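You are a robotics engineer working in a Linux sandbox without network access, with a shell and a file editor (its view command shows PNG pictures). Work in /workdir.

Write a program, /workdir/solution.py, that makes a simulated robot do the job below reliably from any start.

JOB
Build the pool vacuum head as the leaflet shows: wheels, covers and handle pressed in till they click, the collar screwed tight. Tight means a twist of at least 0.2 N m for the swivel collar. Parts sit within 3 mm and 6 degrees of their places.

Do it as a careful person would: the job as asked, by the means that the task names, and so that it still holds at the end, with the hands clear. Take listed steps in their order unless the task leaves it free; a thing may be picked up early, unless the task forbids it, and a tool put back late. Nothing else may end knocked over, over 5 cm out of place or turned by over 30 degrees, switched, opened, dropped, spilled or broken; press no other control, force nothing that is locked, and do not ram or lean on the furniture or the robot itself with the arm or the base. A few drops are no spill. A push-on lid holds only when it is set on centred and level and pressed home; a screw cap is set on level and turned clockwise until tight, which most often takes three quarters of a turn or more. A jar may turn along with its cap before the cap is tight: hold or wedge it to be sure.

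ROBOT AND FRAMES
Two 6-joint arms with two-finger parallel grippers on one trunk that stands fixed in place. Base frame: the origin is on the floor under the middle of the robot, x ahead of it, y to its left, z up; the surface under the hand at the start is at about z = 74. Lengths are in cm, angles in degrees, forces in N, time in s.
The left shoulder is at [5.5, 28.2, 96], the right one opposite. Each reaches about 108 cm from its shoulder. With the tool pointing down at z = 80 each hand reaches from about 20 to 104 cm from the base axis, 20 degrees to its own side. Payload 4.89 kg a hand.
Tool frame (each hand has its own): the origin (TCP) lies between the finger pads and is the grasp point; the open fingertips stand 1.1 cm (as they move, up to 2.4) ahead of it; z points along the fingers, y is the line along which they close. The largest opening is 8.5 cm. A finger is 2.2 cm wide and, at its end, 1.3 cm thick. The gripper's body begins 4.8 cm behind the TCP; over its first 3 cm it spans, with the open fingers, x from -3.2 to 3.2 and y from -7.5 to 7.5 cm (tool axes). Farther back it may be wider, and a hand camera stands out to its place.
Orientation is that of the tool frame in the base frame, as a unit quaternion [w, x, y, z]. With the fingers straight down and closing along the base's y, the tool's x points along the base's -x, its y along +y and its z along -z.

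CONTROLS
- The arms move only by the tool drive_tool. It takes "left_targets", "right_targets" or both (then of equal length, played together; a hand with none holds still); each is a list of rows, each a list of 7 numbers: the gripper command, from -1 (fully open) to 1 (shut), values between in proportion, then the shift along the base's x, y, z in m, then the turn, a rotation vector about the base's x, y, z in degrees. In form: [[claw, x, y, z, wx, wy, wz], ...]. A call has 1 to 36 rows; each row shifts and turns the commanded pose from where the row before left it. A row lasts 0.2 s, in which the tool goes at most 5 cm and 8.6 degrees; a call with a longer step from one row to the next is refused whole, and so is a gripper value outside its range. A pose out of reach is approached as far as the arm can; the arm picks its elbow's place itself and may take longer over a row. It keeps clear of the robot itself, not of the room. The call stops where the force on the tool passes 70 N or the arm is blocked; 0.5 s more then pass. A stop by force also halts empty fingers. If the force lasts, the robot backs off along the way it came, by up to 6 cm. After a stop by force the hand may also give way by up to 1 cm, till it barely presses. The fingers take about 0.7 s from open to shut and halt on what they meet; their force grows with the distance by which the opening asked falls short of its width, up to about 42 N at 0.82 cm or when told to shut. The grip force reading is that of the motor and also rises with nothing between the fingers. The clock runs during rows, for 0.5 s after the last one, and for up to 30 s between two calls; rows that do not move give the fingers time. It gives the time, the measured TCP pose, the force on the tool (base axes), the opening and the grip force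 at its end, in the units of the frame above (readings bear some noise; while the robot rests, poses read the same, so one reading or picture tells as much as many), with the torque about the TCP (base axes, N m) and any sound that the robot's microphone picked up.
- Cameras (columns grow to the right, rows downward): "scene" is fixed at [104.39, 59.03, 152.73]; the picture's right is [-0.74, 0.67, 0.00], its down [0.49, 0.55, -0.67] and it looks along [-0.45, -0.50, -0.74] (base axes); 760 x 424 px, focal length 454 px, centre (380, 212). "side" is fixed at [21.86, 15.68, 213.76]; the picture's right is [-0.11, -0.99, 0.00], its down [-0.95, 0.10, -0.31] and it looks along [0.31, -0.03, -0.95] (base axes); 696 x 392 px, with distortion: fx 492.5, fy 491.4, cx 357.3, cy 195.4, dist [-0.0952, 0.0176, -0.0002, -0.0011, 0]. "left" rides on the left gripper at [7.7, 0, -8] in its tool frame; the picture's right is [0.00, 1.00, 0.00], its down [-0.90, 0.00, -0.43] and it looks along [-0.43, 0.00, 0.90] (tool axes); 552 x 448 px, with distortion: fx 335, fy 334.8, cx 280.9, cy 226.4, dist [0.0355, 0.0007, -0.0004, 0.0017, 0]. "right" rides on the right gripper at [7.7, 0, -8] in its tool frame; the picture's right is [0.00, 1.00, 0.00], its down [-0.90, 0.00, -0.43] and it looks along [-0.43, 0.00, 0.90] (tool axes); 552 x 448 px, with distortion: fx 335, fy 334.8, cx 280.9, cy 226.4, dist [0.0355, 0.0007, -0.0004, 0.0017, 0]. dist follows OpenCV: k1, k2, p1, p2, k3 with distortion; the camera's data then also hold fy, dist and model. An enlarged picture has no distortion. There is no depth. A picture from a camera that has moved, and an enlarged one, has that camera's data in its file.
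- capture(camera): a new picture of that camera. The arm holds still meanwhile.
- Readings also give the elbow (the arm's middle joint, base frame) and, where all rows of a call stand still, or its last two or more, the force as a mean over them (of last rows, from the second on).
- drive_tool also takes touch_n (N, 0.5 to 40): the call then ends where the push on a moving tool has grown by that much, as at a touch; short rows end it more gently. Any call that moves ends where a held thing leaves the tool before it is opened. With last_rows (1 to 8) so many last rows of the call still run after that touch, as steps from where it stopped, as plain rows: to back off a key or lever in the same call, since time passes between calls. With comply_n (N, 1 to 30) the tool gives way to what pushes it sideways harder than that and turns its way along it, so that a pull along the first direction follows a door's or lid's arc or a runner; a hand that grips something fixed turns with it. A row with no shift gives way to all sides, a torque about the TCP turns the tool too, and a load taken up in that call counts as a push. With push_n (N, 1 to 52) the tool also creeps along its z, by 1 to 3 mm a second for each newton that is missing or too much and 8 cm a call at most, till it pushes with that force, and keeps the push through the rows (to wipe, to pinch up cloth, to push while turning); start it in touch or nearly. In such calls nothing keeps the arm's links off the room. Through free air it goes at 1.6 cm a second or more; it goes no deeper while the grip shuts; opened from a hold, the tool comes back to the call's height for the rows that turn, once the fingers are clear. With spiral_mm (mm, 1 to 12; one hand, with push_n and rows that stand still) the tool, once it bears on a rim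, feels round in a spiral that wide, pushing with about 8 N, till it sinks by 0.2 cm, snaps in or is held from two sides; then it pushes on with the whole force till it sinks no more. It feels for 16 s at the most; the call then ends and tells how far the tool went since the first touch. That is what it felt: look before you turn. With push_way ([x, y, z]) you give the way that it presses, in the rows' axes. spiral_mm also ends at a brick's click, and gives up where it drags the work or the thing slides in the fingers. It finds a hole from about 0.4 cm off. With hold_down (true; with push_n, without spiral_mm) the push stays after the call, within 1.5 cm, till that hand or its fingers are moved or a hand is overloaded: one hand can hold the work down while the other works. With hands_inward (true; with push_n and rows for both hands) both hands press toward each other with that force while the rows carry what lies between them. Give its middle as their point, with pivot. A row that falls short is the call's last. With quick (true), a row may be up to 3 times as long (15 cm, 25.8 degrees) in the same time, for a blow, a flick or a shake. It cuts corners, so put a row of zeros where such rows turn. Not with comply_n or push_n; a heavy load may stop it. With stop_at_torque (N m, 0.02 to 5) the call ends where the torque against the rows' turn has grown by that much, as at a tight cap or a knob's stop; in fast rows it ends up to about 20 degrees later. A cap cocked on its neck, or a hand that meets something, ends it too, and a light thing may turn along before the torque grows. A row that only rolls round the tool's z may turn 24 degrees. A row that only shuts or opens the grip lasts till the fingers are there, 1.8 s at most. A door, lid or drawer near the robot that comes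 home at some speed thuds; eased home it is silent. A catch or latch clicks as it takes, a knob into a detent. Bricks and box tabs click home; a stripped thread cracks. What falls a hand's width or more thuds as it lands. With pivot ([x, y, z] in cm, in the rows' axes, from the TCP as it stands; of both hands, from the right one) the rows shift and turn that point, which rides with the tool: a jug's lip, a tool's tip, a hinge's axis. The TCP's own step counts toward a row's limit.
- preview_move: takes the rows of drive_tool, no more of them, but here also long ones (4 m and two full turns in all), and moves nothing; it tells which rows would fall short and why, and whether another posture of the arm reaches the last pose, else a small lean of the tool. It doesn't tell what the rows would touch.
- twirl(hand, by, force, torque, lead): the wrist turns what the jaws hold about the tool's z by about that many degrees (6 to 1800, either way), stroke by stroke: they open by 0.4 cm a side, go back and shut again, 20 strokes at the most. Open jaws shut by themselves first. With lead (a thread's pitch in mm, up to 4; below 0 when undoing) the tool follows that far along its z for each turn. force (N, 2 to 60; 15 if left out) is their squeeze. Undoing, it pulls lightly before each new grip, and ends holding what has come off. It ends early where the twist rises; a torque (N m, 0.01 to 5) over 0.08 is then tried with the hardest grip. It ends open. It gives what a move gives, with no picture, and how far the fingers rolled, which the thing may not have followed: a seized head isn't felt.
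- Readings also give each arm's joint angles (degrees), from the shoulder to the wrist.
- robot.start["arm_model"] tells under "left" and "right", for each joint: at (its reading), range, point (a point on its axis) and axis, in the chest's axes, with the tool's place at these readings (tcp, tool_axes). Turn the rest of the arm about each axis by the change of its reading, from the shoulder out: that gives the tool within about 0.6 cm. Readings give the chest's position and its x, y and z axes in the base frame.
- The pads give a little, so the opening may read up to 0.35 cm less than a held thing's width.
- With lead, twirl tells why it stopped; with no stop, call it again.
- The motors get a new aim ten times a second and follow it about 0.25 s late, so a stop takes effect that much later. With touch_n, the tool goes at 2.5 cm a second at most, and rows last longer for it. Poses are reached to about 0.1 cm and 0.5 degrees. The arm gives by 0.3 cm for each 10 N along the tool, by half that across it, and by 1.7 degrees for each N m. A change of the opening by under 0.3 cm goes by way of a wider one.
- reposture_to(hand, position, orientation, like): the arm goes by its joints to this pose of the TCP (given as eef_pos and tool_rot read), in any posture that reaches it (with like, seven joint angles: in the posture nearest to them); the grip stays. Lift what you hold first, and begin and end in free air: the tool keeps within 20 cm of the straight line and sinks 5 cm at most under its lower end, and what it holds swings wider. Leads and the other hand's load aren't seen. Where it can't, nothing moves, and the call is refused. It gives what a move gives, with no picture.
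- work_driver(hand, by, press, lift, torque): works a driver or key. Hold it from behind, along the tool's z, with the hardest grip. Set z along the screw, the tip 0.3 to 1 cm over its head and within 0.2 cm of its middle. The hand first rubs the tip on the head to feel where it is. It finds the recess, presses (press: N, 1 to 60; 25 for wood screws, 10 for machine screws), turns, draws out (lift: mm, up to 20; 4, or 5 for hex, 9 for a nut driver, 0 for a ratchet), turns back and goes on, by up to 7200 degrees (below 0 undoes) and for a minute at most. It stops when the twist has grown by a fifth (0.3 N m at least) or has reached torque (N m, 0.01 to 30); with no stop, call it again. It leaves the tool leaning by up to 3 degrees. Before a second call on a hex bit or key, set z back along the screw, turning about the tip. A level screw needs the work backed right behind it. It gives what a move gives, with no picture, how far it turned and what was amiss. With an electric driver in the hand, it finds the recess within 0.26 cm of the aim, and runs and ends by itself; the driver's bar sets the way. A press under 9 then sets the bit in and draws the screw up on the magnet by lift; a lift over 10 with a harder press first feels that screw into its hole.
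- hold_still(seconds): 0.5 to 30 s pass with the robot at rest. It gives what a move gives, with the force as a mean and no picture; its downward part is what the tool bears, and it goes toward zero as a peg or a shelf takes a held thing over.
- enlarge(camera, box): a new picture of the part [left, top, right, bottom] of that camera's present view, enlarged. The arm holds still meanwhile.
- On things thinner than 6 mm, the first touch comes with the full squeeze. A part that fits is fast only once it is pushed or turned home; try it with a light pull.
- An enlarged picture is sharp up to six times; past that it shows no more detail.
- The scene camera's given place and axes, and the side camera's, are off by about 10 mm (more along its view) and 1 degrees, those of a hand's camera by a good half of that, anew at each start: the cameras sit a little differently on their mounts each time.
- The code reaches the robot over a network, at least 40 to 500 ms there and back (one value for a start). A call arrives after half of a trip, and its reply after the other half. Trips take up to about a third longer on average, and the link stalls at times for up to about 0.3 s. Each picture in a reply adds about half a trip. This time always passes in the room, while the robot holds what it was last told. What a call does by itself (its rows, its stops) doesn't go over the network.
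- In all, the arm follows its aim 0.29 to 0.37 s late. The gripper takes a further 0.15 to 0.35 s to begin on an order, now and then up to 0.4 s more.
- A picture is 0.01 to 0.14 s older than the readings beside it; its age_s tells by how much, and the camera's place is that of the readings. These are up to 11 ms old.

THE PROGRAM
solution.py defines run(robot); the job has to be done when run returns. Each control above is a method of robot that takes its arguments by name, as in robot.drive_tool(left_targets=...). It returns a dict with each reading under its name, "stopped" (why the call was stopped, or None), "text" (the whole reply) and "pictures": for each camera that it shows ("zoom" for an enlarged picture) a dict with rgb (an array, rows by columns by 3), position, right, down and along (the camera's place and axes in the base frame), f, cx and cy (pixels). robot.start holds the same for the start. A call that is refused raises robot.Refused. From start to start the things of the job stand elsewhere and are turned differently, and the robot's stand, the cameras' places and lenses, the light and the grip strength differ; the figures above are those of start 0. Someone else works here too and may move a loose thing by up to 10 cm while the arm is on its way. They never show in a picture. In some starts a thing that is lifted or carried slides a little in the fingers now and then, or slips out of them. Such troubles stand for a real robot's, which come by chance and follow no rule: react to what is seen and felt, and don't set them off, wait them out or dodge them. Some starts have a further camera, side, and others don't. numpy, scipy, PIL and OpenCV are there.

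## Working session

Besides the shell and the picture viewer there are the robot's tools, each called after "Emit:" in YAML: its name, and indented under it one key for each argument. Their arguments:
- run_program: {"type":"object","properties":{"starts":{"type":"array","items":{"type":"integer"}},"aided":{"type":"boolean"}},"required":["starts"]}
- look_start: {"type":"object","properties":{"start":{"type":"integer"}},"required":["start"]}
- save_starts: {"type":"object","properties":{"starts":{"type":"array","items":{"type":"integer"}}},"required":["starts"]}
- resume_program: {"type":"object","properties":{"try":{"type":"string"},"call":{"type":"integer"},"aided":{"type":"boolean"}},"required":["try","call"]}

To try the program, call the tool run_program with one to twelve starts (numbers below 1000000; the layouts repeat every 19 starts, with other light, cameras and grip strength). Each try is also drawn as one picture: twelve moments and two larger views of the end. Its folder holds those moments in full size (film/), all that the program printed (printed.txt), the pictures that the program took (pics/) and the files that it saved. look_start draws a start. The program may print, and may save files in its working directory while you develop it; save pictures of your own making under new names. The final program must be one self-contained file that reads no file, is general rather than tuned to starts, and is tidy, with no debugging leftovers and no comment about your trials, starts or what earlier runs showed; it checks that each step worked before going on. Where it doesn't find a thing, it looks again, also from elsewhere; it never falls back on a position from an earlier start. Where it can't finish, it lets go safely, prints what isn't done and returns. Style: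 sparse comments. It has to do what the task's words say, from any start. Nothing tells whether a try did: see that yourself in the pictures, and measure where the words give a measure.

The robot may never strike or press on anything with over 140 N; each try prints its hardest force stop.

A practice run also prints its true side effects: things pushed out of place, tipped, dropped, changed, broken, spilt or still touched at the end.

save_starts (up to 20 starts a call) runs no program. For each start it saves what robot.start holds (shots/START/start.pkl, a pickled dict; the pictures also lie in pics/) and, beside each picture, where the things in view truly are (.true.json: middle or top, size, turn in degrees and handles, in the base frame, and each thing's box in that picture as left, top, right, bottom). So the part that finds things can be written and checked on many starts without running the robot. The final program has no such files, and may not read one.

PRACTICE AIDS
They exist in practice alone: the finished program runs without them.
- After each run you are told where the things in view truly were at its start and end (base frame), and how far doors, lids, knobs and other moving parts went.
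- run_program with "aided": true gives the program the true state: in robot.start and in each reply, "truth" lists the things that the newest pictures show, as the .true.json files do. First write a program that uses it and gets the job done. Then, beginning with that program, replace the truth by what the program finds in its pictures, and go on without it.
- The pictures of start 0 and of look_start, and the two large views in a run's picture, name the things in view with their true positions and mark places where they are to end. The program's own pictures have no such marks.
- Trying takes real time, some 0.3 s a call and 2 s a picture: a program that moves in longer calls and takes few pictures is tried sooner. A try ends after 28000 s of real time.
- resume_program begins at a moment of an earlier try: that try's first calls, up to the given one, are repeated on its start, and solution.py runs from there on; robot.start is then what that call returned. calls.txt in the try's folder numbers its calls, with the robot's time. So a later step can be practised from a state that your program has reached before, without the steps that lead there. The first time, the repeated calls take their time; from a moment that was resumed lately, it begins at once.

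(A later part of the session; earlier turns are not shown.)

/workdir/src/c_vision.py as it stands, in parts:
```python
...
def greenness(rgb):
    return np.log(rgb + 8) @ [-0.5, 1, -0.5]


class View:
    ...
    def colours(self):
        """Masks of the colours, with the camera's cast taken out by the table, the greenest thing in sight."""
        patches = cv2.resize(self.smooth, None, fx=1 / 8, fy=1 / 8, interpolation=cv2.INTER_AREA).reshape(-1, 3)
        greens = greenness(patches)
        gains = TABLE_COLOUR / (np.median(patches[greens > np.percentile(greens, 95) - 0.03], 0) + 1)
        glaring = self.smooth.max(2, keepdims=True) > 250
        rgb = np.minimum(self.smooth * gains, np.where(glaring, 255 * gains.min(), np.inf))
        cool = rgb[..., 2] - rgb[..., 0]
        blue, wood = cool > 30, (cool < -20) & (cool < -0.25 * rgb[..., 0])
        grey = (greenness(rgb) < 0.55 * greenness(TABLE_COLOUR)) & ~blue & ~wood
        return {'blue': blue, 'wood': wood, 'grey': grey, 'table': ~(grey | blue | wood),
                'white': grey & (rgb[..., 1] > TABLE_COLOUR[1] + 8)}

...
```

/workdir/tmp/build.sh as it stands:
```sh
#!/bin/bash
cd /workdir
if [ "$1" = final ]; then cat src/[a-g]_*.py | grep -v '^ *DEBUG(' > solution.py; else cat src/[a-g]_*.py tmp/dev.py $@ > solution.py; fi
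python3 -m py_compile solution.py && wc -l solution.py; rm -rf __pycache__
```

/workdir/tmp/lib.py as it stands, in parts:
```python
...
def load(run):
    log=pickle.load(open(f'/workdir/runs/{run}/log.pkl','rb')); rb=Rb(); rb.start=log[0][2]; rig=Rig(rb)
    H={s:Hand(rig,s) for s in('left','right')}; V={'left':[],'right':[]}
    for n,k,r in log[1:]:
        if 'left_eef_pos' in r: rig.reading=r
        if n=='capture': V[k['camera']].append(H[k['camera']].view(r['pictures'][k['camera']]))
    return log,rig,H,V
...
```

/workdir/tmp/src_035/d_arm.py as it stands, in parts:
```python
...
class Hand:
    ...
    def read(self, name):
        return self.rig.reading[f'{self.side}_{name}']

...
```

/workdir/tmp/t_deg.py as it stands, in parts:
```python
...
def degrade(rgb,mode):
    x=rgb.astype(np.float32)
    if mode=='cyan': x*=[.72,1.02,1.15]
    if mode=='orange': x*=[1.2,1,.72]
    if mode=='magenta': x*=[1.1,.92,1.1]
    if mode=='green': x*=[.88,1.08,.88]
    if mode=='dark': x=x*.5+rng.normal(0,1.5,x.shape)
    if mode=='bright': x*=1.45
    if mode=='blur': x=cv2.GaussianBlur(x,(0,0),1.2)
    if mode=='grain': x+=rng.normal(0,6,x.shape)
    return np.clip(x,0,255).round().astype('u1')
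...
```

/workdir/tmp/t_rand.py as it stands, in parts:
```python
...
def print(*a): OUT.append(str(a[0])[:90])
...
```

```bash
cd /workdir && sed -i "s/(rgb\[..., 1\] > TABLE_COLOUR\[1\] + 8)/(rgb[..., 1] > TABLE_COLOUR[1])/" src/c_vision.py && python3 - <<'EOF'
p='tmp/t_deg.py'; s=open(p).read()
s=s.replace("    if mode=='blur'","""    if mode.isdigit():
        p=cv2.resize(x,None,fx=1/8,fy=1/8,interpolation=cv2.INTER_AREA).reshape(-1,3); g=greenness(p); x*=int(mode)/np.median(p[g>np.percentile(g,95)-.03],0)[1]
    if mode=='blur'""")
open(p,'w').write(s)
EOF
M=none,220,235
(OMP_NUM_THREADS=1 python3 tmp/t_deg.py $M 030_start2040 031_start2051 > tmp/deg_a.txt 2>&1 &) ; OMP_NUM_THREADS=1 timeout 550 python3 tmp/t_deg.py $M 032_start2062 031_start2047 > tmp/deg_b.txt 2>&1; sleep 10; cat tmp/deg_a.txt tmp/deg_b.txt; tmp/build.sh
```

```text
2040 none     spot 0.77 cal [True, True] [0.71 0.68] fix [0.74, 0.91] parts 13 of 13 leads 0
2040 220      spot 0.64 cal [True, True] [0.69 0.67] fix [0.68, 0.76] parts 13 of 13 leads 1
2040 235      spot 0.62 cal [True, True] [0.68 0.67] fix [0.38, 0.72] parts 9 of 9 leads 5
2051 none     spot 0.73 cal [True, True] [0.65 0.64] fix [0.73, 0.91] parts 13 of 13 leads 0
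2051 220      spot 0.72 cal [True, True] [0.63 0.64] fix [0.74, 0.89] parts 13 of 13 leads 1
2051 235      spot 0.69 cal [True, True] [0.62 0.54 0.66] fix [0.57, 0.74] parts 11 of 11 leads 14
2062 none     spot 0.59 cal [True, True] [0.6  0.65] fix [0.79, 0.91] parts 13 of 13 leads 0
2062 220      spot 0.59 cal [True, True] [0.58 0.64] fix [0.76, 0.9] parts 12 of 12 leads 5
2062 235      spot 0.59 cal [True, True] [0.57 0.65] fix [0.68, 0.85] parts 11 of 11 leads 11
2047 none     spot 0.52 cal [True, True] [0.64 0.61] fix [0.76, 0.88] parts 13 of 13 leads 0
2047 220      spot 0.48 cal [True, True] [0.63 0.6 ] fix [0.75, 0.83] parts 13 of 13 leads 0
2047 235      spot 0.45 cal [True, True] [0.62 0.59] fix [0.73, 0.77] parts 12 of 12 leads 3
1868 solution.py
```

Emit:
run_program:
  starts: [2082,5014,5082,5072,5086,5064,5096,5070,5052,5081]

```text
start 2082: the program ran to its end; ended at 586 s after 237 calls; force stops 0; side effects: none; picture: runs/041_start2082/film.png
truly, at the start (base frame, cm): vacuum plate middle [67.6, -9.1, 75.8], turned -88.0 degrees; steel weight middle [58.4, -32.4, 74.9], turned -117.0 degrees; steel weight middle [58.7, -47.6, 74.9], turned 42.0 degrees; steel weight middle [81.1, -10.1, 74.9], turned 116.0 degrees; steel weight middle [67.2, -40.9, 74.9], turned 164.0 degrees; hose swivel middle [87.1, 5.3, 76.0], turned -103.0 degrees; vacuum wheel middle [98.9, 12.3, 76.0], turned -103.0 degrees; vacuum wheel middle [89.9, -3.3, 76.0], turned -26.0 degrees; vacuum wheel middle [60.6, 30.9, 76.0], turned 53.0 degrees; vacuum wheel middle [95.9, 22.2, 76.0], turned 75.0 degrees; weight cover middle [65.5, -32.1, 75.1], turned -118.0 degrees; weight cover middle [82.4, -31.2, 75.1], turned -67.0 degrees; swivel collar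 middle [85.0, -20.1, 74.9], turned -87.0 degrees; pole handle middle [61.1, 12.4, 79.9], turned -73.0 degrees; parts holder middle [73.8, 21.0, 74.6], turned -90.0 degrees; leaflet middle [109.0, -16.0, 87.3], turned -82.0 degrees
truly, at the end (base frame, cm): vacuum plate middle [67.9, -8.8, 75.8], turned -88.0 degrees; steel weight middle [68.8, -0.5, 76.3], turned -88.0 degrees; steel weight middle [67.0, -17.2, 76.3], turned 92.0 degrees; steel weight middle [66.5, -0.6, 76.3], turned 92.0 degrees; steel weight middle [69.3, -17.1, 76.3], turned 93.0 degrees; hose swivel middle [70.4, -8.7, 78.5], turned -101.0 degrees; vacuum wheel middle [63.4, 5.0, 76.1], turned 92.0 degrees; vacuum wheel middle [71.4, 5.3, 76.1], turned -88.0 degrees; vacuum wheel middle [64.3, -22.9, 76.1], turned 92.0 degrees; vacuum wheel middle [72.3, -22.7, 76.1], turned -88.0 degrees; weight cover middle [68.1, -17.1, 76.6], turned -89.0 degrees; weight cover middle [67.6, -0.5, 76.6], turned -88.0 degrees; swivel collar middle [70.5, -8.7, 76.7], turned 101.0 degrees; pole handle middle [62.7, -9.0, 81.3], turned -87.0 degrees
fitting the wheel: the right hand did not get through: stopped in row 9 (right hand): the held thing left the tool; the commanded pose is now the measured one
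The vacuum head is built.
calls 238 cpu 30 wall 1089 t 585.5

start 5014: the program ran to its end; ended at 490 s after 253 calls; force stops 0; side effects: vac wheel0 on the floor; picture: runs/041_start5014/film.png
truly, at the start (base frame, cm): vacuum plate middle [50.6, -3.4, 75.8], turned -88.0 degrees; steel weight middle [46.0, -23.1, 74.9], turned -171.0 degrees; steel weight middle [47.9, -43.1, 74.9], turned 42.0 degrees; steel weight middle [73.0, -35.2, 74.9], turned -92.0 degrees; steel weight middle [64.9, -24.8, 74.9], turned 15.0 degrees; hose swivel middle [76.0, -9.1, 76.0], turned 154.0 degrees; vacuum wheel middle [47.1, 30.0, 76.0], turned -103.0 degrees; vacuum wheel middle [78.9, 14.1, 76.0], turned -64.0 degrees; vacuum wheel middle [64.4, -3.1, 76.0], turned -103.0 degrees; vacuum wheel middle [77.8, 8.0, 76.0], turned -174.0 degrees; weight cover middle [45.7, -32.8, 75.1], turned 180.0 degrees; weight cover middle [76.5, -21.7, 75.1], turned -81.0 degrees; swivel collar middle [64.6, -17.2, 74.9], turned 113.0 degrees; pole handle middle [72.8, -0.5, 79.9], turned -58.0 degrees; parts holder middle [58.8, 21.0, 74.6], turned -90.0 degrees; leaflet middle [93.8, -6.5, 87.3], turned -89.0 degrees
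truly, at the end (base frame, cm): vacuum plate middle [50.6, -3.6, 75.8], turned -88.0 degrees; steel weight middle [46.0, -23.1, 74.9], turned -171.0 degrees; steel weight middle [47.9, -43.1, 74.9], turned 42.0 degrees; steel weight middle [73.0, -35.2, 74.9], turned -92.0 degrees; steel weight middle [64.9, -24.8, 74.9], turned 15.0 degrees; hose swivel middle [76.0, -9.1, 76.0], turned 154.0 degrees; vacuum wheel middle [24.0, -10.4, 2.0], turned -118.0 degrees; vacuum wheel middle [46.1, 10.3, 76.1], turned -88.0 degrees; vacuum wheel middle [47.2, -17.7, 76.1], turned -88.0 degrees; vacuum wheel middle [55.2, -17.4, 76.1], turned -88.0 degrees; weight cover middle [45.7, -32.8, 75.1], turned 180.0 degrees; weight cover middle [76.5, -21.7, 75.1], turned -81.0 degrees; swivel collar middle [64.6, -17.2, 74.9], turned 113.0 degrees; pole handle middle [72.8, -0.5, 79.9], turned -58.0 degrees
fitting the wheel: the left hand did not get through: stopped in row 27 (left hand): the held thing left the tool; the commanded pose is now the measured one
fitting the wheel: the right hand did not get through: stopped in row 22 (right hand): the held thing left the tool; the commanded pose is now the measured one
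EXCEPTION
Stopped: a wheel is nowhere to be seen
Not done: fitting the wheel, fitting the weight, fitting the cover, fitting the swivel, fitting the collar, tightening the collar, fitting the handle
calls 254 cpu 36 wall 581 t 489.7

start 5082: the program ran to its end; ended at 587 s after 247 calls; force stops 0; side effects: none; picture: runs/041_start5082/film.png
truly, at the start (base frame, cm): vacuum plate middle [75.4, 0.9, 75.8], turned -90.0 degrees; steel weight middle [70.6, -48.3, 74.9], turned -101.0 degrees; steel weight middle [80.8, -42.7, 74.9], turned -37.0 degrees; steel weight middle [63.0, -39.8, 74.9], turned 109.0 degrees; steel weight middle [89.6, -28.6, 74.9], turned -17.0 degrees; hose swivel middle [93.9, 6.7, 76.0], turned 165.0 degrees; vacuum wheel middle [65.5, 38.5, 76.0], turned -96.0 degrees; vacuum wheel middle [89.0, 13.8, 76.0], turned 158.0 degrees; vacuum wheel middle [63.0, 16.7, 76.0], turned 126.0 degrees; vacuum wheel middle [91.8, -7.6, 76.0], turned 83.0 degrees; weight cover middle [79.6, -23.3, 75.1], turned 60.0 degrees; weight cover middle [98.2, -24.2, 75.1], turned 5.0 degrees; swivel collar middle [69.1, -24.1, 74.9], turned -99.0 degrees; pole handle middle [64.0, 24.1, 79.9], turned -113.0 degrees; parts holder middle [78.8, 26.0, 74.6], turned -90.0 degrees
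truly, at the end (base frame, cm): vacuum plate middle [75.1, 1.0, 75.8], turned -92.0 degrees; steel weight middle [74.3, 9.5, 76.3], turned -92.0 degrees; steel weight middle [76.0, -7.3, 76.3], turned -92.0 degrees; steel weight middle [73.7, -7.2, 76.3], turned 88.0 degrees; steel weight middle [76.5, 9.4, 76.3], turned -92.0 degrees; hose swivel middle [77.7, 1.0, 78.5], turned 163.0 degrees; vacuum wheel middle [79.6, 14.9, 76.1], turned 88.0 degrees; vacuum wheel middle [70.7, -12.8, 76.1], turned 90.0 degrees; vacuum wheel middle [78.7, -13.1, 76.1], turned 88.0 degrees; vacuum wheel middle [71.6, 15.2, 76.1], turned 88.0 degrees; weight cover middle [75.4, 9.3, 76.6], turned 88.0 degrees; weight cover middle [74.9, -7.2, 76.6], turned -2.0 degrees; swivel collar middle [77.7, 1.0, 76.7], turned 83.0 degrees; pole handle middle [69.9, 1.2, 81.3], turned -93.0 degrees
fitting the wheel: the fingers did not close on it
The vacuum head is built.
calls 248 cpu 30 wall 1134 t 586.8

start 5072: the program ran to its end; ended at 664 s after 250 calls; force stops 0; side effects: none; picture: runs/041_start5072/film.png
truly, at the start (base frame, cm): vacuum plate middle [76.3, -4.3, 75.8], turned 93.0 degrees; steel weight middle [70.4, -27.6, 74.9], turned 14.0 degrees; steel weight middle [84.4, -26.2, 74.9], turned 38.0 degrees; steel weight middle [76.9, -30.0, 74.9], turned 160.0 degrees; steel weight middle [72.8, -37.1, 74.9], turned 87.0 degrees; hose swivel middle [98.9, 14.9, 76.0], turned 45.0 degrees; vacuum wheel middle [72.9, 14.3, 76.0], turned 168.0 degrees; vacuum wheel middle [106.7, 28.3, 76.0], turned -177.0 degrees; vacuum wheel middle [85.9, 40.6, 76.0], turned -23.0 degrees; vacuum wheel middle [75.5, 34.8, 76.0], turned 109.0 degrees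; weight cover middle [91.5, -9.9, 75.1], turned -116.0 degrees; weight cover middle [92.8, -26.3, 75.1], turned 131.0 degrees; swivel collar middle [95.3, -0.4, 74.9], turned -3.0 degrees; pole handle middle [90.3, 16.5, 79.9], turned -18.0 degrees
truly, at the end (base frame, cm): vacuum plate middle [76.0, -4.4, 75.8], turned 93.0 degrees; steel weight middle [77.6, -12.5, 76.3], turned 93.0 degrees; steel weight middle [74.5, 3.9, 76.3], turned 92.0 degrees; steel weight middle [75.3, -12.6, 76.3], turned 93.0 degrees; steel weight middle [76.8, 4.0, 76.3], turned 93.0 degrees; hose swivel middle [73.4, -4.5, 78.5], turned 48.0 degrees; vacuum wheel middle [80.7, -18.2, 76.1], turned 93.0 degrees; vacuum wheel middle [79.3, 9.8, 76.1], turned 93.0 degrees; vacuum wheel middle [72.7, -18.5, 76.1], turned -87.0 degrees; vacuum wheel middle [71.4, 9.4, 76.1], turned 93.0 degrees; weight cover middle [76.4, -12.7, 76.6], turned -87.0 degrees; weight cover middle [75.6, 3.9, 76.6], turned 93.0 degrees; swivel collar middle [73.4, -4.5, 76.7], turned -180.0 degrees; pole handle middle [81.2, -4.1, 81.3], turned -88.0 degrees
The vacuum head is built.
calls 251 cpu 41 wall 1165 t 664.0

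start 5086: the program ran to its end; ended at 569 s after 236 calls; force stops 0; side effects: none; picture: runs/041_start5086/film.png
truly, at the start (base frame, cm): vacuum plate middle [59.2, -7.6, 75.8], turned -91.0 degrees; steel weight middle [62.6, -52.5, 74.9], turned -168.0 degrees; steel weight middle [68.1, -32.9, 74.9], turned -115.0 degrees; steel weight middle [75.5, -27.8, 74.9], turned 113.0 degrees; steel weight middle [75.0, -35.1, 74.9], turned 159.0 degrees; hose swivel middle [80.4, -8.7, 76.0], turned -110.0 degrees; vacuum wheel middle [54.9, 17.4, 76.0], turned -122.0 degrees; vacuum wheel middle [65.1, 32.1, 76.0], turned -178.0 degrees; vacuum wheel middle [73.7, 0.5, 76.0], turned -174.0 degrees; vacuum wheel middle [71.6, 32.7, 76.0], turned -94.0 degrees; weight cover middle [85.1, -29.7, 75.1], turned -131.0 degrees; weight cover middle [82.9, -39.8, 75.1], turned -14.0 degrees; swivel collar middle [87.0, -19.1, 74.9], turned -7.0 degrees; pole handle middle [55.6, 31.5, 79.9], turned 122.0 degrees; parts holder middle [68.8, 21.0, 74.6], turned -90.0 degrees
truly, at the end (base frame, cm): vacuum plate middle [59.3, -8.0, 75.8], turned -91.0 degrees; steel weight middle [58.3, 0.3, 76.3], turned -90.0 degrees; steel weight middle [57.9, -16.2, 76.3], turned -91.0 degrees; steel weight middle [60.6, 0.3, 76.3], turned 89.0 degrees; steel weight middle [60.2, -16.2, 76.3], turned 90.0 degrees; hose swivel middle [61.9, -8.0, 78.5], turned -111.0 degrees; vacuum wheel middle [63.0, -22.0, 76.1], turned -91.0 degrees; vacuum wheel middle [63.5, 6.0, 76.1], turned 91.0 degrees; vacuum wheel middle [55.0, -21.9, 76.1], turned -91.0 degrees; vacuum wheel middle [55.5, 6.1, 76.1], turned -91.0 degrees; weight cover middle [59.1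, -16.2, 76.6], turned -91.0 degrees; weight cover middle [59.4, 0.3, 76.6], turned -1.0 degrees; swivel collar middle [61.9, -8.0, 76.7], turned 172.0 degrees; pole handle middle [54.1, -7.9, 81.3], turned 90.0 degrees
fitting the wheel: the right hand did not get through: stopped in row 16 (right hand): the held thing left the tool; the commanded pose is now the measured one
The vacuum head is built.
calls 237 cpu 27 wall 1092 t 569.4

start 5064: the program ran to its end; ended at 588 s after 229 calls; force stops 0; side effects: none; picture: runs/041_start5064/film.png
truly, at the start (base frame, cm): vacuum plate middle [72.7, 5.7, 75.8], turned -89.0 degrees; steel weight middle [74.4, -37.5, 74.9], turned 152.0 degrees; steel weight middle [76.1, -21.1, 74.9], turned 132.0 degrees; steel weight middle [86.1, -20.7, 74.9], turned 115.0 degrees; steel weight middle [90.1, -26.8, 74.9], turned -47.0 degrees; hose swivel middle [85.1, 16.3, 76.0], turned 107.0 degrees; vacuum wheel middle [83.6, 48.9, 76.0], turned 85.0 degrees; vacuum wheel middle [93.7, 20.4, 76.0], turned 25.0 degrees; vacuum wheel middle [67.5, 26.6, 76.0], turned 170.0 degrees; vacuum wheel middle [75.6, 48.6, 76.0], turned -120.0 degrees; weight cover middle [91.5, -1.9, 75.1], turned 49.0 degrees; weight cover middle [101.1, -13.7, 75.1], turned -104.0 degrees; swivel collar middle [94.6, 7.2, 74.9], turned 86.0 degrees; pole handle middle [63.8, 36.3, 79.9], turned -92.0 degrees; parts holder middle [78.8, 36.0, 74.6], turned -90.0 degrees
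truly, at the end (base frame, cm): vacuum plate middle [73.0, 5.7, 75.8], turned -90.0 degrees; steel weight middle [71.9, 14.0, 76.3], turned 90.0 degrees; steel weight middle [71.9, -2.6, 76.3], turned 90.0 degrees; steel weight middle [74.1, -2.6, 76.3], turned -90.0 degrees; hose swivel middle [75.6, 5.7, 78.5], turned 108.0 degrees; vacuum wheel middle [69.1, 19.7, 76.1], turned 90.0 degrees; vacuum wheel middle [77.1, 19.7, 76.1], turned 90.0 degrees; vacuum wheel middle [69.0, -8.3, 76.1], turned 90.0 degrees; vacuum wheel middle [77.0, -8.3, 76.1], turned -90.0 degrees; weight cover middle [73.1, 14.0, 76.6], turned 89.0 degrees; weight cover middle [73.0, -2.6, 76.6], turned 179.0 degrees; swivel collar middle [75.6, 5.7, 76.7], turned -94.0 degrees; pole handle middle [67.8, 5.7, 81.3], turned -90.0 degrees
The vacuum head is built.
calls 230 cpu 25 wall 972 t 588.4

start 5096: the program ran to its end; ended at 516 s after 226 calls; force stops 0; side effects: none; picture: runs/041_start5096/film.png
truly, at the start (base frame, cm): vacuum plate middle [75.6, 8.1, 75.8], turned -89.0 degrees; steel weight middle [63.6, 4.5, 74.9], turned -133.0 degrees; steel weight middle [71.0, -13.4, 74.9], turned -22.0 degrees; steel weight middle [93.9, -33.7, 74.9], turned -166.0 degrees; steel weight middle [90.1, 2.0, 74.9], turned 126.0 degrees; hose swivel middle [62.4, 37.9, 76.0], turned 5.0 degrees; vacuum wheel middle [73.2, 51.0, 76.0], turned 114.0 degrees; vacuum wheel middle [94.4, 9.2, 76.0], turned -73.0 degrees; vacuum wheel middle [93.8, 33.5, 76.0], turned 133.0 degrees; vacuum wheel middle [91.6, 23.7, 76.0], turned -43.0 degrees; weight cover middle [90.4, -12.9, 75.1], turned -28.0 degrees; weight cover middle [82.3, -29.9, 75.1], turned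 16.0 degrees; swivel collar middle [98.0, -23.0, 74.9], turned 55.0 degrees; pole handle middle [85.8, 44.6, 79.9], turned -105.0 degrees; parts holder middle [78.8, 36.0, 74.6], turned -90.0 degrees
truly, at the end (base frame, cm): vacuum plate middle [75.3, 8.1, 75.8], turned -90.0 degrees; steel weight middle [76.4, 16.5, 76.3], turned -90.0 degrees; steel weight middle [74.2, 16.5, 76.3], turned 90.0 degrees; steel weight middle [74.1, -0.1, 76.3], turned -90.0 degrees; steel weight middle [76.3, -0.2, 76.3], turned 90.0 degrees; hose swivel middle [77.8, 8.1, 78.5], turned 6.0 degrees; vacuum wheel middle [79.2, -5.9, 76.1], turned 90.0 degrees; vacuum wheel middle [79.3, 22.1, 76.1], turned -90.0 degrees; vacuum wheel middle [71.3, 22.1, 76.1], turned 90.0 degrees; vacuum wheel middle [71.2, -5.9, 76.1], turned -90.0 degrees; weight cover middle [75.3, 16.4, 76.6], turned 0.0 degrees; weight cover middle [75.2, -0.2, 76.6], turned 0.0 degrees; swivel collar middle [77.9, 8.1, 76.7], turned -125.0 degrees; pole handle middle [70.1, 8.1, 81.3], turned -89.0 degrees
The vacuum head is built.
calls 227 cpu 24 wall 1054 t 515.7

start 5070: the program ran to its end; ended at 564 s after 227 calls; force stops 0; side effects: none; picture: runs/041_start5070/film.png
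truly, at the start (base frame, cm): vacuum plate middle [74.2, 10.4, 75.8], turned -89.0 degrees; steel weight middle [61.8, 2.6, 74.9], turned -17.0 degrees; steel weight middle [61.7, -3.5, 74.9], turned -136.0 degrees; steel weight middle [64.0, -25.6, 74.9], turned 139.0 degrees; steel weight middle [76.6, -18.7, 74.9], turned -154.0 degrees; hose swivel middle [93.4, 24.6, 76.0], turned -30.0 degrees; vacuum wheel middle [93.9, 34.2, 76.0], turned -85.0 degrees; vacuum wheel middle [94.6, 44.4, 76.0], turned 35.0 degrees; vacuum wheel middle [88.0, 15.0, 76.0], turned 1.0 degrees; vacuum wheel middle [82.4, 49.5, 76.0], turned 104.0 degrees; weight cover middle [79.2, -28.7, 75.1], turned 138.0 degrees; weight cover middle [84.4, -17.0, 75.1], turned 123.0 degrees; swivel collar middle [91.4, -7.7, 74.9], turned 116.0 degrees; pole handle middle [87.0, 22.0, 79.9], turned -23.0 degrees; parts holder middle [78.8, 36.0, 74.6], turned -90.0 degrees
truly, at the end (base frame, cm): vacuum plate middle [74.8, 10.5, 75.8], turned -90.0 degrees; steel weight middle [75.9, 18.8, 76.3], turned -90.0 degrees; steel weight middle [73.7, 18.9, 76.3], turned -90.0 degrees; steel weight middle [75.9, 2.2, 76.3], turned 90.0 degrees; steel weight middle [73.7, 2.2, 76.3], turned -90.0 degrees; hose swivel middle [77.4, 10.5, 78.5], turned -30.0 degrees; vacuum wheel middle [78.7, -3.5, 76.1], turned -90.0 degrees; vacuum wheel middle [70.7, -3.4, 76.1], turned 89.0 degrees; vacuum wheel middle [78.9, 24.5, 76.1], turned 90.0 degrees; vacuum wheel middle [70.9, 24.6, 76.1], turned 90.0 degrees; weight cover middle [74.8, 18.8, 76.6], turned 89.0 degrees; weight cover middle [74.7, 2.2, 76.6], turned 89.0 degrees; swivel collar middle [77.4, 10.5, 76.7], turned -63.0 degrees;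 pole handle middle [69.6, 10.6, 81.3], turned -91.0 degrees
The vacuum head is built.
calls 228 cpu 37 wall 1077 t 564.4

start 5052: the program ran to its end; ended at 546 s after 229 calls; force stops 0; side effects: none; picture: runs/041_start5052/film.png
truly, at the start (base frame, cm): vacuum plate middle [50.6, -3.4, 75.8], turned -88.0 degrees; steel weight middle [46.0, -23.1, 74.9], turned -171.0 degrees; steel weight middle [47.9, -43.1, 74.9], turned 42.0 degrees; steel weight middle [73.0, -35.2, 74.9], turned -92.0 degrees; steel weight middle [64.9, -24.8, 74.9], turned 15.0 degrees; hose swivel middle [76.0, -9.1, 76.0], turned 154.0 degrees; vacuum wheel middle [47.1, 30.0, 76.0], turned -103.0 degrees; vacuum wheel middle [78.9, 14.1, 76.0], turned -64.0 degrees; vacuum wheel middle [64.4, -3.1, 76.0], turned -103.0 degrees; vacuum wheel middle [77.8, 8.0, 76.0], turned -174.0 degrees; weight cover middle [45.7, -32.8, 75.1], turned 180.0 degrees; weight cover middle [76.5, -21.7, 75.1], turned -81.0 degrees; swivel collar middle [64.6, -17.2, 74.9], turned 113.0 degrees; pole handle middle [72.8, -0.5, 79.9], turned -58.0 degrees; parts holder middle [58.8, 21.0, 74.6], turned -90.0 degrees; leaflet middle [93.8, -6.5, 87.3], turned -89.0 degrees
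truly, at the end (base frame, cm): vacuum plate middle [49.9, -3.2, 75.8], turned -91.0 degrees; steel weight middle [48.9, 5.2, 76.3], turned 89.0 degrees; steel weight middle [48.7, -11.5, 76.3], turned 90.0 degrees; steel weight middle [50.8, -11.5, 76.3], turned -91.0 degrees; steel weight middle [51.1, 5.1, 76.3], turned -90.0 degrees; hose swivel middle [52.5, -3.3, 78.5], turned 153.0 degrees; vacuum wheel middle [45.7, -17.2, 76.1], turned -91.0 degrees; vacuum wheel middle [54.0, 10.7, 76.1], turned -91.0 degrees; vacuum wheel middle [53.7, -17.2, 76.1], turned -91.0 degrees; vacuum wheel middle [46.0, 10.8, 76.1], turned -91.0 degrees; weight cover middle [49.8, -11.5, 76.6], turned 179.0 degrees; weight cover middle [50.0, 5.1, 76.6], turned -91.0 degrees; swivel collar middle [52.5, -3.2, 76.7], turned -67.0 degrees; pole handle middle [44.7, -3.1, 81.3], turned -90.0 degrees
fitting the weight: the fingers did not close on it
The vacuum head is built.
calls 230 cpu 26 wall 1092 t 546.1

start 5081: the program ran to its end; ended at 591 s after 223 calls; force stops 0; side effects: none; picture: runs/041_start5081/film.png
truly, at the start (base frame, cm): vacuum plate middle [68.8, -2.8, 75.8], turned -94.0 degrees; steel weight middle [57.8, -25.5, 74.9], turned 129.0 degrees; steel weight middle [56.6, -19.6, 74.9], turned 125.0 degrees; steel weight middle [81.5, -14.8, 74.9], turned -114.0 degrees; steel weight middle [89.9, -26.1, 74.9], turned 60.0 degrees; hose swivel middle [90.5, -0.6, 76.0], turned 146.0 degrees; vacuum wheel middle [58.5, 28.8, 76.0], turned 19.0 degrees; vacuum wheel middle [67.5, 40.0, 76.0], turned -150.0 degrees; vacuum wheel middle [58.4, 18.9, 76.0], turned -120.0 degrees; vacuum wheel middle [88.4, 18.1, 76.0], turned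 160.0 degrees; weight cover middle [92.9, -17.7, 75.1], turned 93.0 degrees; weight cover middle [62.8, -44.7, 75.1], turned 172.0 degrees; swivel collar middle [75.2, -28.2, 74.9], turned 129.0 degrees; pole handle middle [94.9, 8.2, 79.9], turned -106.0 degrees; parts holder middle [73.8, 26.0, 74.6], turned -90.0 degrees
truly, at the end (base frame, cm): vacuum plate middle [68.1, -2.5, 75.8], turned -96.0 degrees; steel weight middle [68.4, -10.8, 76.3], turned 85.0 degrees; steel weight middle [66.3, -10.6, 76.3], turned 84.0 degrees; steel weight middle [67.9, 5.9, 76.3], turned -96.0 degrees; steel weight middle [70.1, 5.7, 76.3], turned 84.0 degrees; hose swivel middle [70.7, -2.8, 78.5], turned 140.0 degrees; vacuum wheel middle [62.8, -16.0, 76.1], turned 84.0 degrees; vacuum wheel middle [65.6, 11.8, 76.1], turned -96.0 degrees; vacuum wheel middle [70.7, -16.8, 76.1], turned -96.0 degrees; vacuum wheel middle [73.5, 11.0, 76.1], turned 84.0 degrees; weight cover middle [67.3, -10.8, 76.6], turned 84.0 degrees; weight cover middle [69.0, 5.8, 76.6], turned 174.0 degrees; swivel collar middle [70.7, -2.8, 76.7], turned -57.0 degrees; pole handle middle [63.0, -2.0, 81.3], turned -97.0 degrees
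The vacuum head is built.
calls 224 cpu 25 wall 1103 t 591.1
```

```bash
cd /workdir && grep -v "^seed\|^fixture\|^calib" runs/041_start5014/debug.txt | cut -c1-200 | head -50; python3 - <<'EOF'
import pickle,numpy as np
np.set_printoptions(suppress=True,precision=1,linewidth=200)
log=pickle.load(open('runs/041_start5014/log.pkl','rb')); st=pickle.load(open('runs/041_start5014/state.pkl','rb'))
print(st['top'].min(0),st['top'].max(0))
for i,(n,k,r) in enumerate(log):
    if 'left the tool' in str(r.get('stopped')):
        side='left' if 'left_targets' in k else 'right'; rows=np.array(k[side+'_targets']); prev=[x for _,_,x in log[:i] if 'left_eef_pos' in x][-1]
        print(i,r['stopped'][:60],r[side+'_eef_pos'],r[side+'_tool_rot'],r.get('heard'),'from',prev[side+'_eef_pos'],prev[side+'_finger_gap'],r['t']-prev['t'])
        P=prev[side+'_eef_pos']+np.cumsum(rows[:,1:4]*100,0)
        print(np.c_[np.arange(1,len(P)+1),P,np.cumsum(rows[:,4:],0)][::2])
EOF
```

```text
wheel left [46.86 30.08 76.04] cost 9.54 lean 0.0 t 58.8 call 37
  refine [0.51 0.51] [0.17 0.02] 1.32
  gap 3.92 [0.09 0.03 0.24]
!! fitting the wheel: the left hand did not get through: stopped in row 27 (left hand): the held thing left the tool; the commanded pose is now the measured one call 44
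wheel right [64.36 -2.98 76.04] cost 10.02 lean 0.0 t 102.4 call 53
  refine [0.6 0.6] [ 0.07 -0.09] 0.19
  gap 3.9 [-0.08  0.03 -0.01]
  plate 0.57 [-0.09  0.06  0.01] 0.06
  held [0.7  0.67 0.61 0.6 ] [-0.03 -0.04 -0.   -0.    0.   -0.61] [-0.03 -0.04 -0.   -0.    0.   -0.61]
  lowered 0.0 [-0.01 -0.04  0.  ] [0.5, 1.2, 0.8] snap
  plate 0.62 [-0.04 -0.08  0.01] 0.01
wheel right [77.7   8.11 76.04] cost 10.98 lean 0.0 t 127.3 call 65
  refine [0.63 0.63] [ 0.2  -0.17] -1.48
  gap 3.93 [-0.08  0.22  0.02]
!! fitting the wheel: the right hand did not get through: stopped in row 22 (right hand): the held thing left the tool; the commanded pose is now the measured one call 71
wheel left [63.47 -2.25 76.04] cost 4.77 lean 0.0 t 230.4 call 110
  refine [0.54 0.54] [-0.01  0.06] 0.02
  gap 3.96 [-0.02 -0.05  0.03]
  plate 0.54 [-0.12 -0.03  0.  ] 0.23
  held [0.69 0.66 0.61 0.61] [-0.02  0.08 -0.    0.   -0.   -0.47] [-0.02  0.08 -0.    0.   -0.   -0.52]
  lowered -0.01 [ 0.05 -0.02 -0.01] [-0.8, 1.4, 1.2] snap
  plate 0.46 [ 0.08 -0.23 -0.  ] 0.17
wheel left [78.84 14.27 76.04] cost 13.25 lean 12.0 t 254.7 call 122
  refine [0.57 0.57] [-0.05 -0.11] 1.44
  gap 3.94 [0.04 0.23 0.07]
  plate 0.67 [0.26 0.33 0.02] -0.03
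  held [0.7  0.67 0.62 0.62] [ 0.01  0.06  0.   -0.    0.   -1.04] [ 0.01  0.06  0.   -0.    0.   -1.1 ]
  lowered 0.06 [ 0.02 -0.08  0.06] [0.8, 1.3, 0.2] snap
  plate 0.67 [ 0.04 -0.08  0.02] 0.08
Traceback (most recent call last):
  File "solution.py", line 1823, in run
    stage()
    ~~~~~^^
  File "solution.py", line 1808, in build
    act()
    ~~~^^
  File "solution.py", line 1748, in advance
    scene, parts = self.scene, self.find(kind)
                               ~~~~~~~~~^^^^^^
  File "solution.py", line 1450, in find
    raise Impasse(f'a {kind.name} is nowhere to be seen')
<run_path>.Impasse: a wheel is nowhere to be seen

!! Stopped: a wheel is nowhere to be seen call 253
!! Not done: fitting the wheel, fitting the weight, fitting the cover, fitting the swivel, fitting the collar, tightening the collar, fitting the handle call 254
[[ 38.6 -66.4]] [[107.6  52.6]]
43 stopped in row 27 (left hand): the held thing left the tool; [47.35, -17.38, 82.58] [0.002, 0.721, -0.693, 0.002] thud from [47.08, 30.18, 78.25] 3.92 7.800000000000011
[[  1.   47.1  30.2  79.8  -0.   -0.   -0. ]
 [  3.   47.4  27.8  81.4  -0.    0.    0.6]
 [  5.   48.1  22.9  81.4  -0.    0.    1.7]
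 [  7.   48.8  18.   81.4  -0.    0.    2.9]
 [  9.   49.5  13.2  81.4  -0.    0.    4. ]
 [ 11.   50.1   9.5  81.9  -0.    0.    4.9]
 [ 13.   50.6   5.9  82.4  -0.    0.    5.8]
 [ 15.   51.1   2.2  82.9  -0.    0.    6.6]
 [ 17.   51.7  -1.4  83.4  -0.    0.    7.5]
 [ 19.   50.4  -6.   83.4  -0.    0.    9.6]
 [ 21.   49.8  -8.3  82.4  -0.    0.   10.7]
 [ 23.   48.8 -11.7  82.6  -0.    0.   12.3]
 [ 25.   47.9 -15.1  83.4  -0.    0.   13.9]
 [ 27.   47.2 -17.4  82.7  -0.    0.   15. ]]
70 stopped in row 22 (right hand): the held thing left the tool [58.31, -11.42, 81.68] [0.004, -0.588, 0.809, -0.001] None from [77.84, 7.72, 78.03] 3.93 6.099999999999994
[[  1.   77.8   7.7  80.    0.   -0.    0. ]
 [  3.   77.8   7.7  84.1   0.   -0.    0. ]
 [  5.   73.3   7.7  84.1   0.   -0.    0. ]
 [  7.   70.    7.7  85.3   0.   -0.    0. ]
 [  9.   67.7   5.6  86.6   0.   -0.    7.2]
 [ 11.   65.4   1.4  86.6   0.   -0.   21.6]
 [ 13.   64.6   0.   83.6   0.   -0.   26.3]
 [ 15.   63.7  -1.7  81.1   0.   -0.   32.3]
 [ 17.   61.9  -4.9  80.4   0.   -0.   43.1]
 [ 19.   59.6  -9.   81.2   0.1  -0.1  57.5]
 [ 21.   57.3 -13.2  82.    0.1  -0.1  71.9]
 [ 23.   55.  -17.4  82.9   0.1  -0.1  86.2]]
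```

View /workdir/runs/041_start5014/film.png

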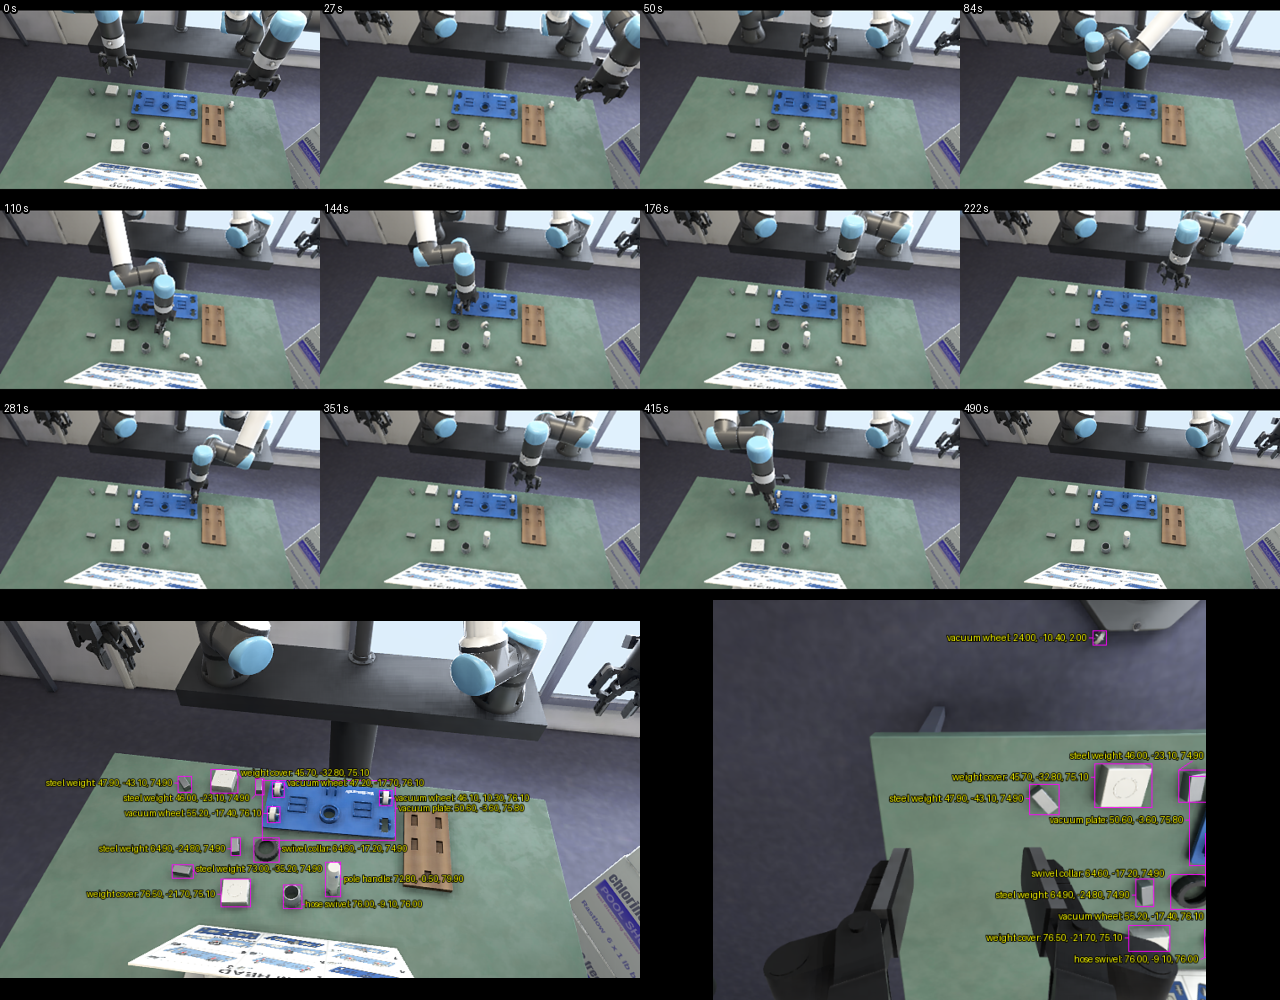

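```bash
cd /workdir && ls && wc -l src/* && cat tmp/build.sh && ls runs 2>/dev/null | tail -5
```

```text
base.py
pics
runs
shots
solution.py
src
start0
tmp
  216 src/a_geometry.py
  143 src/b_parts.py
  254 src/c_vision.py
  208 src/d_arm.py
  233 src/e_scene.py
  225 src/f_plan.py
  548 src/g_job.py
 1827 total
#!/bin/bash
cd /workdir
if [ "$1" = final ]; then cat src/[a-g]_*.py | grep -v '^ *DEBUG(' > solution.py; else cat src/[a-g]_*.py tmp/dev.py $@ > solution.py; fi
python3 -m py_compile solution.py && wc -l solution.py; rm -rf __pycache__
041_start5072
041_start5081
041_start5082
041_start5086
041_start5096
```

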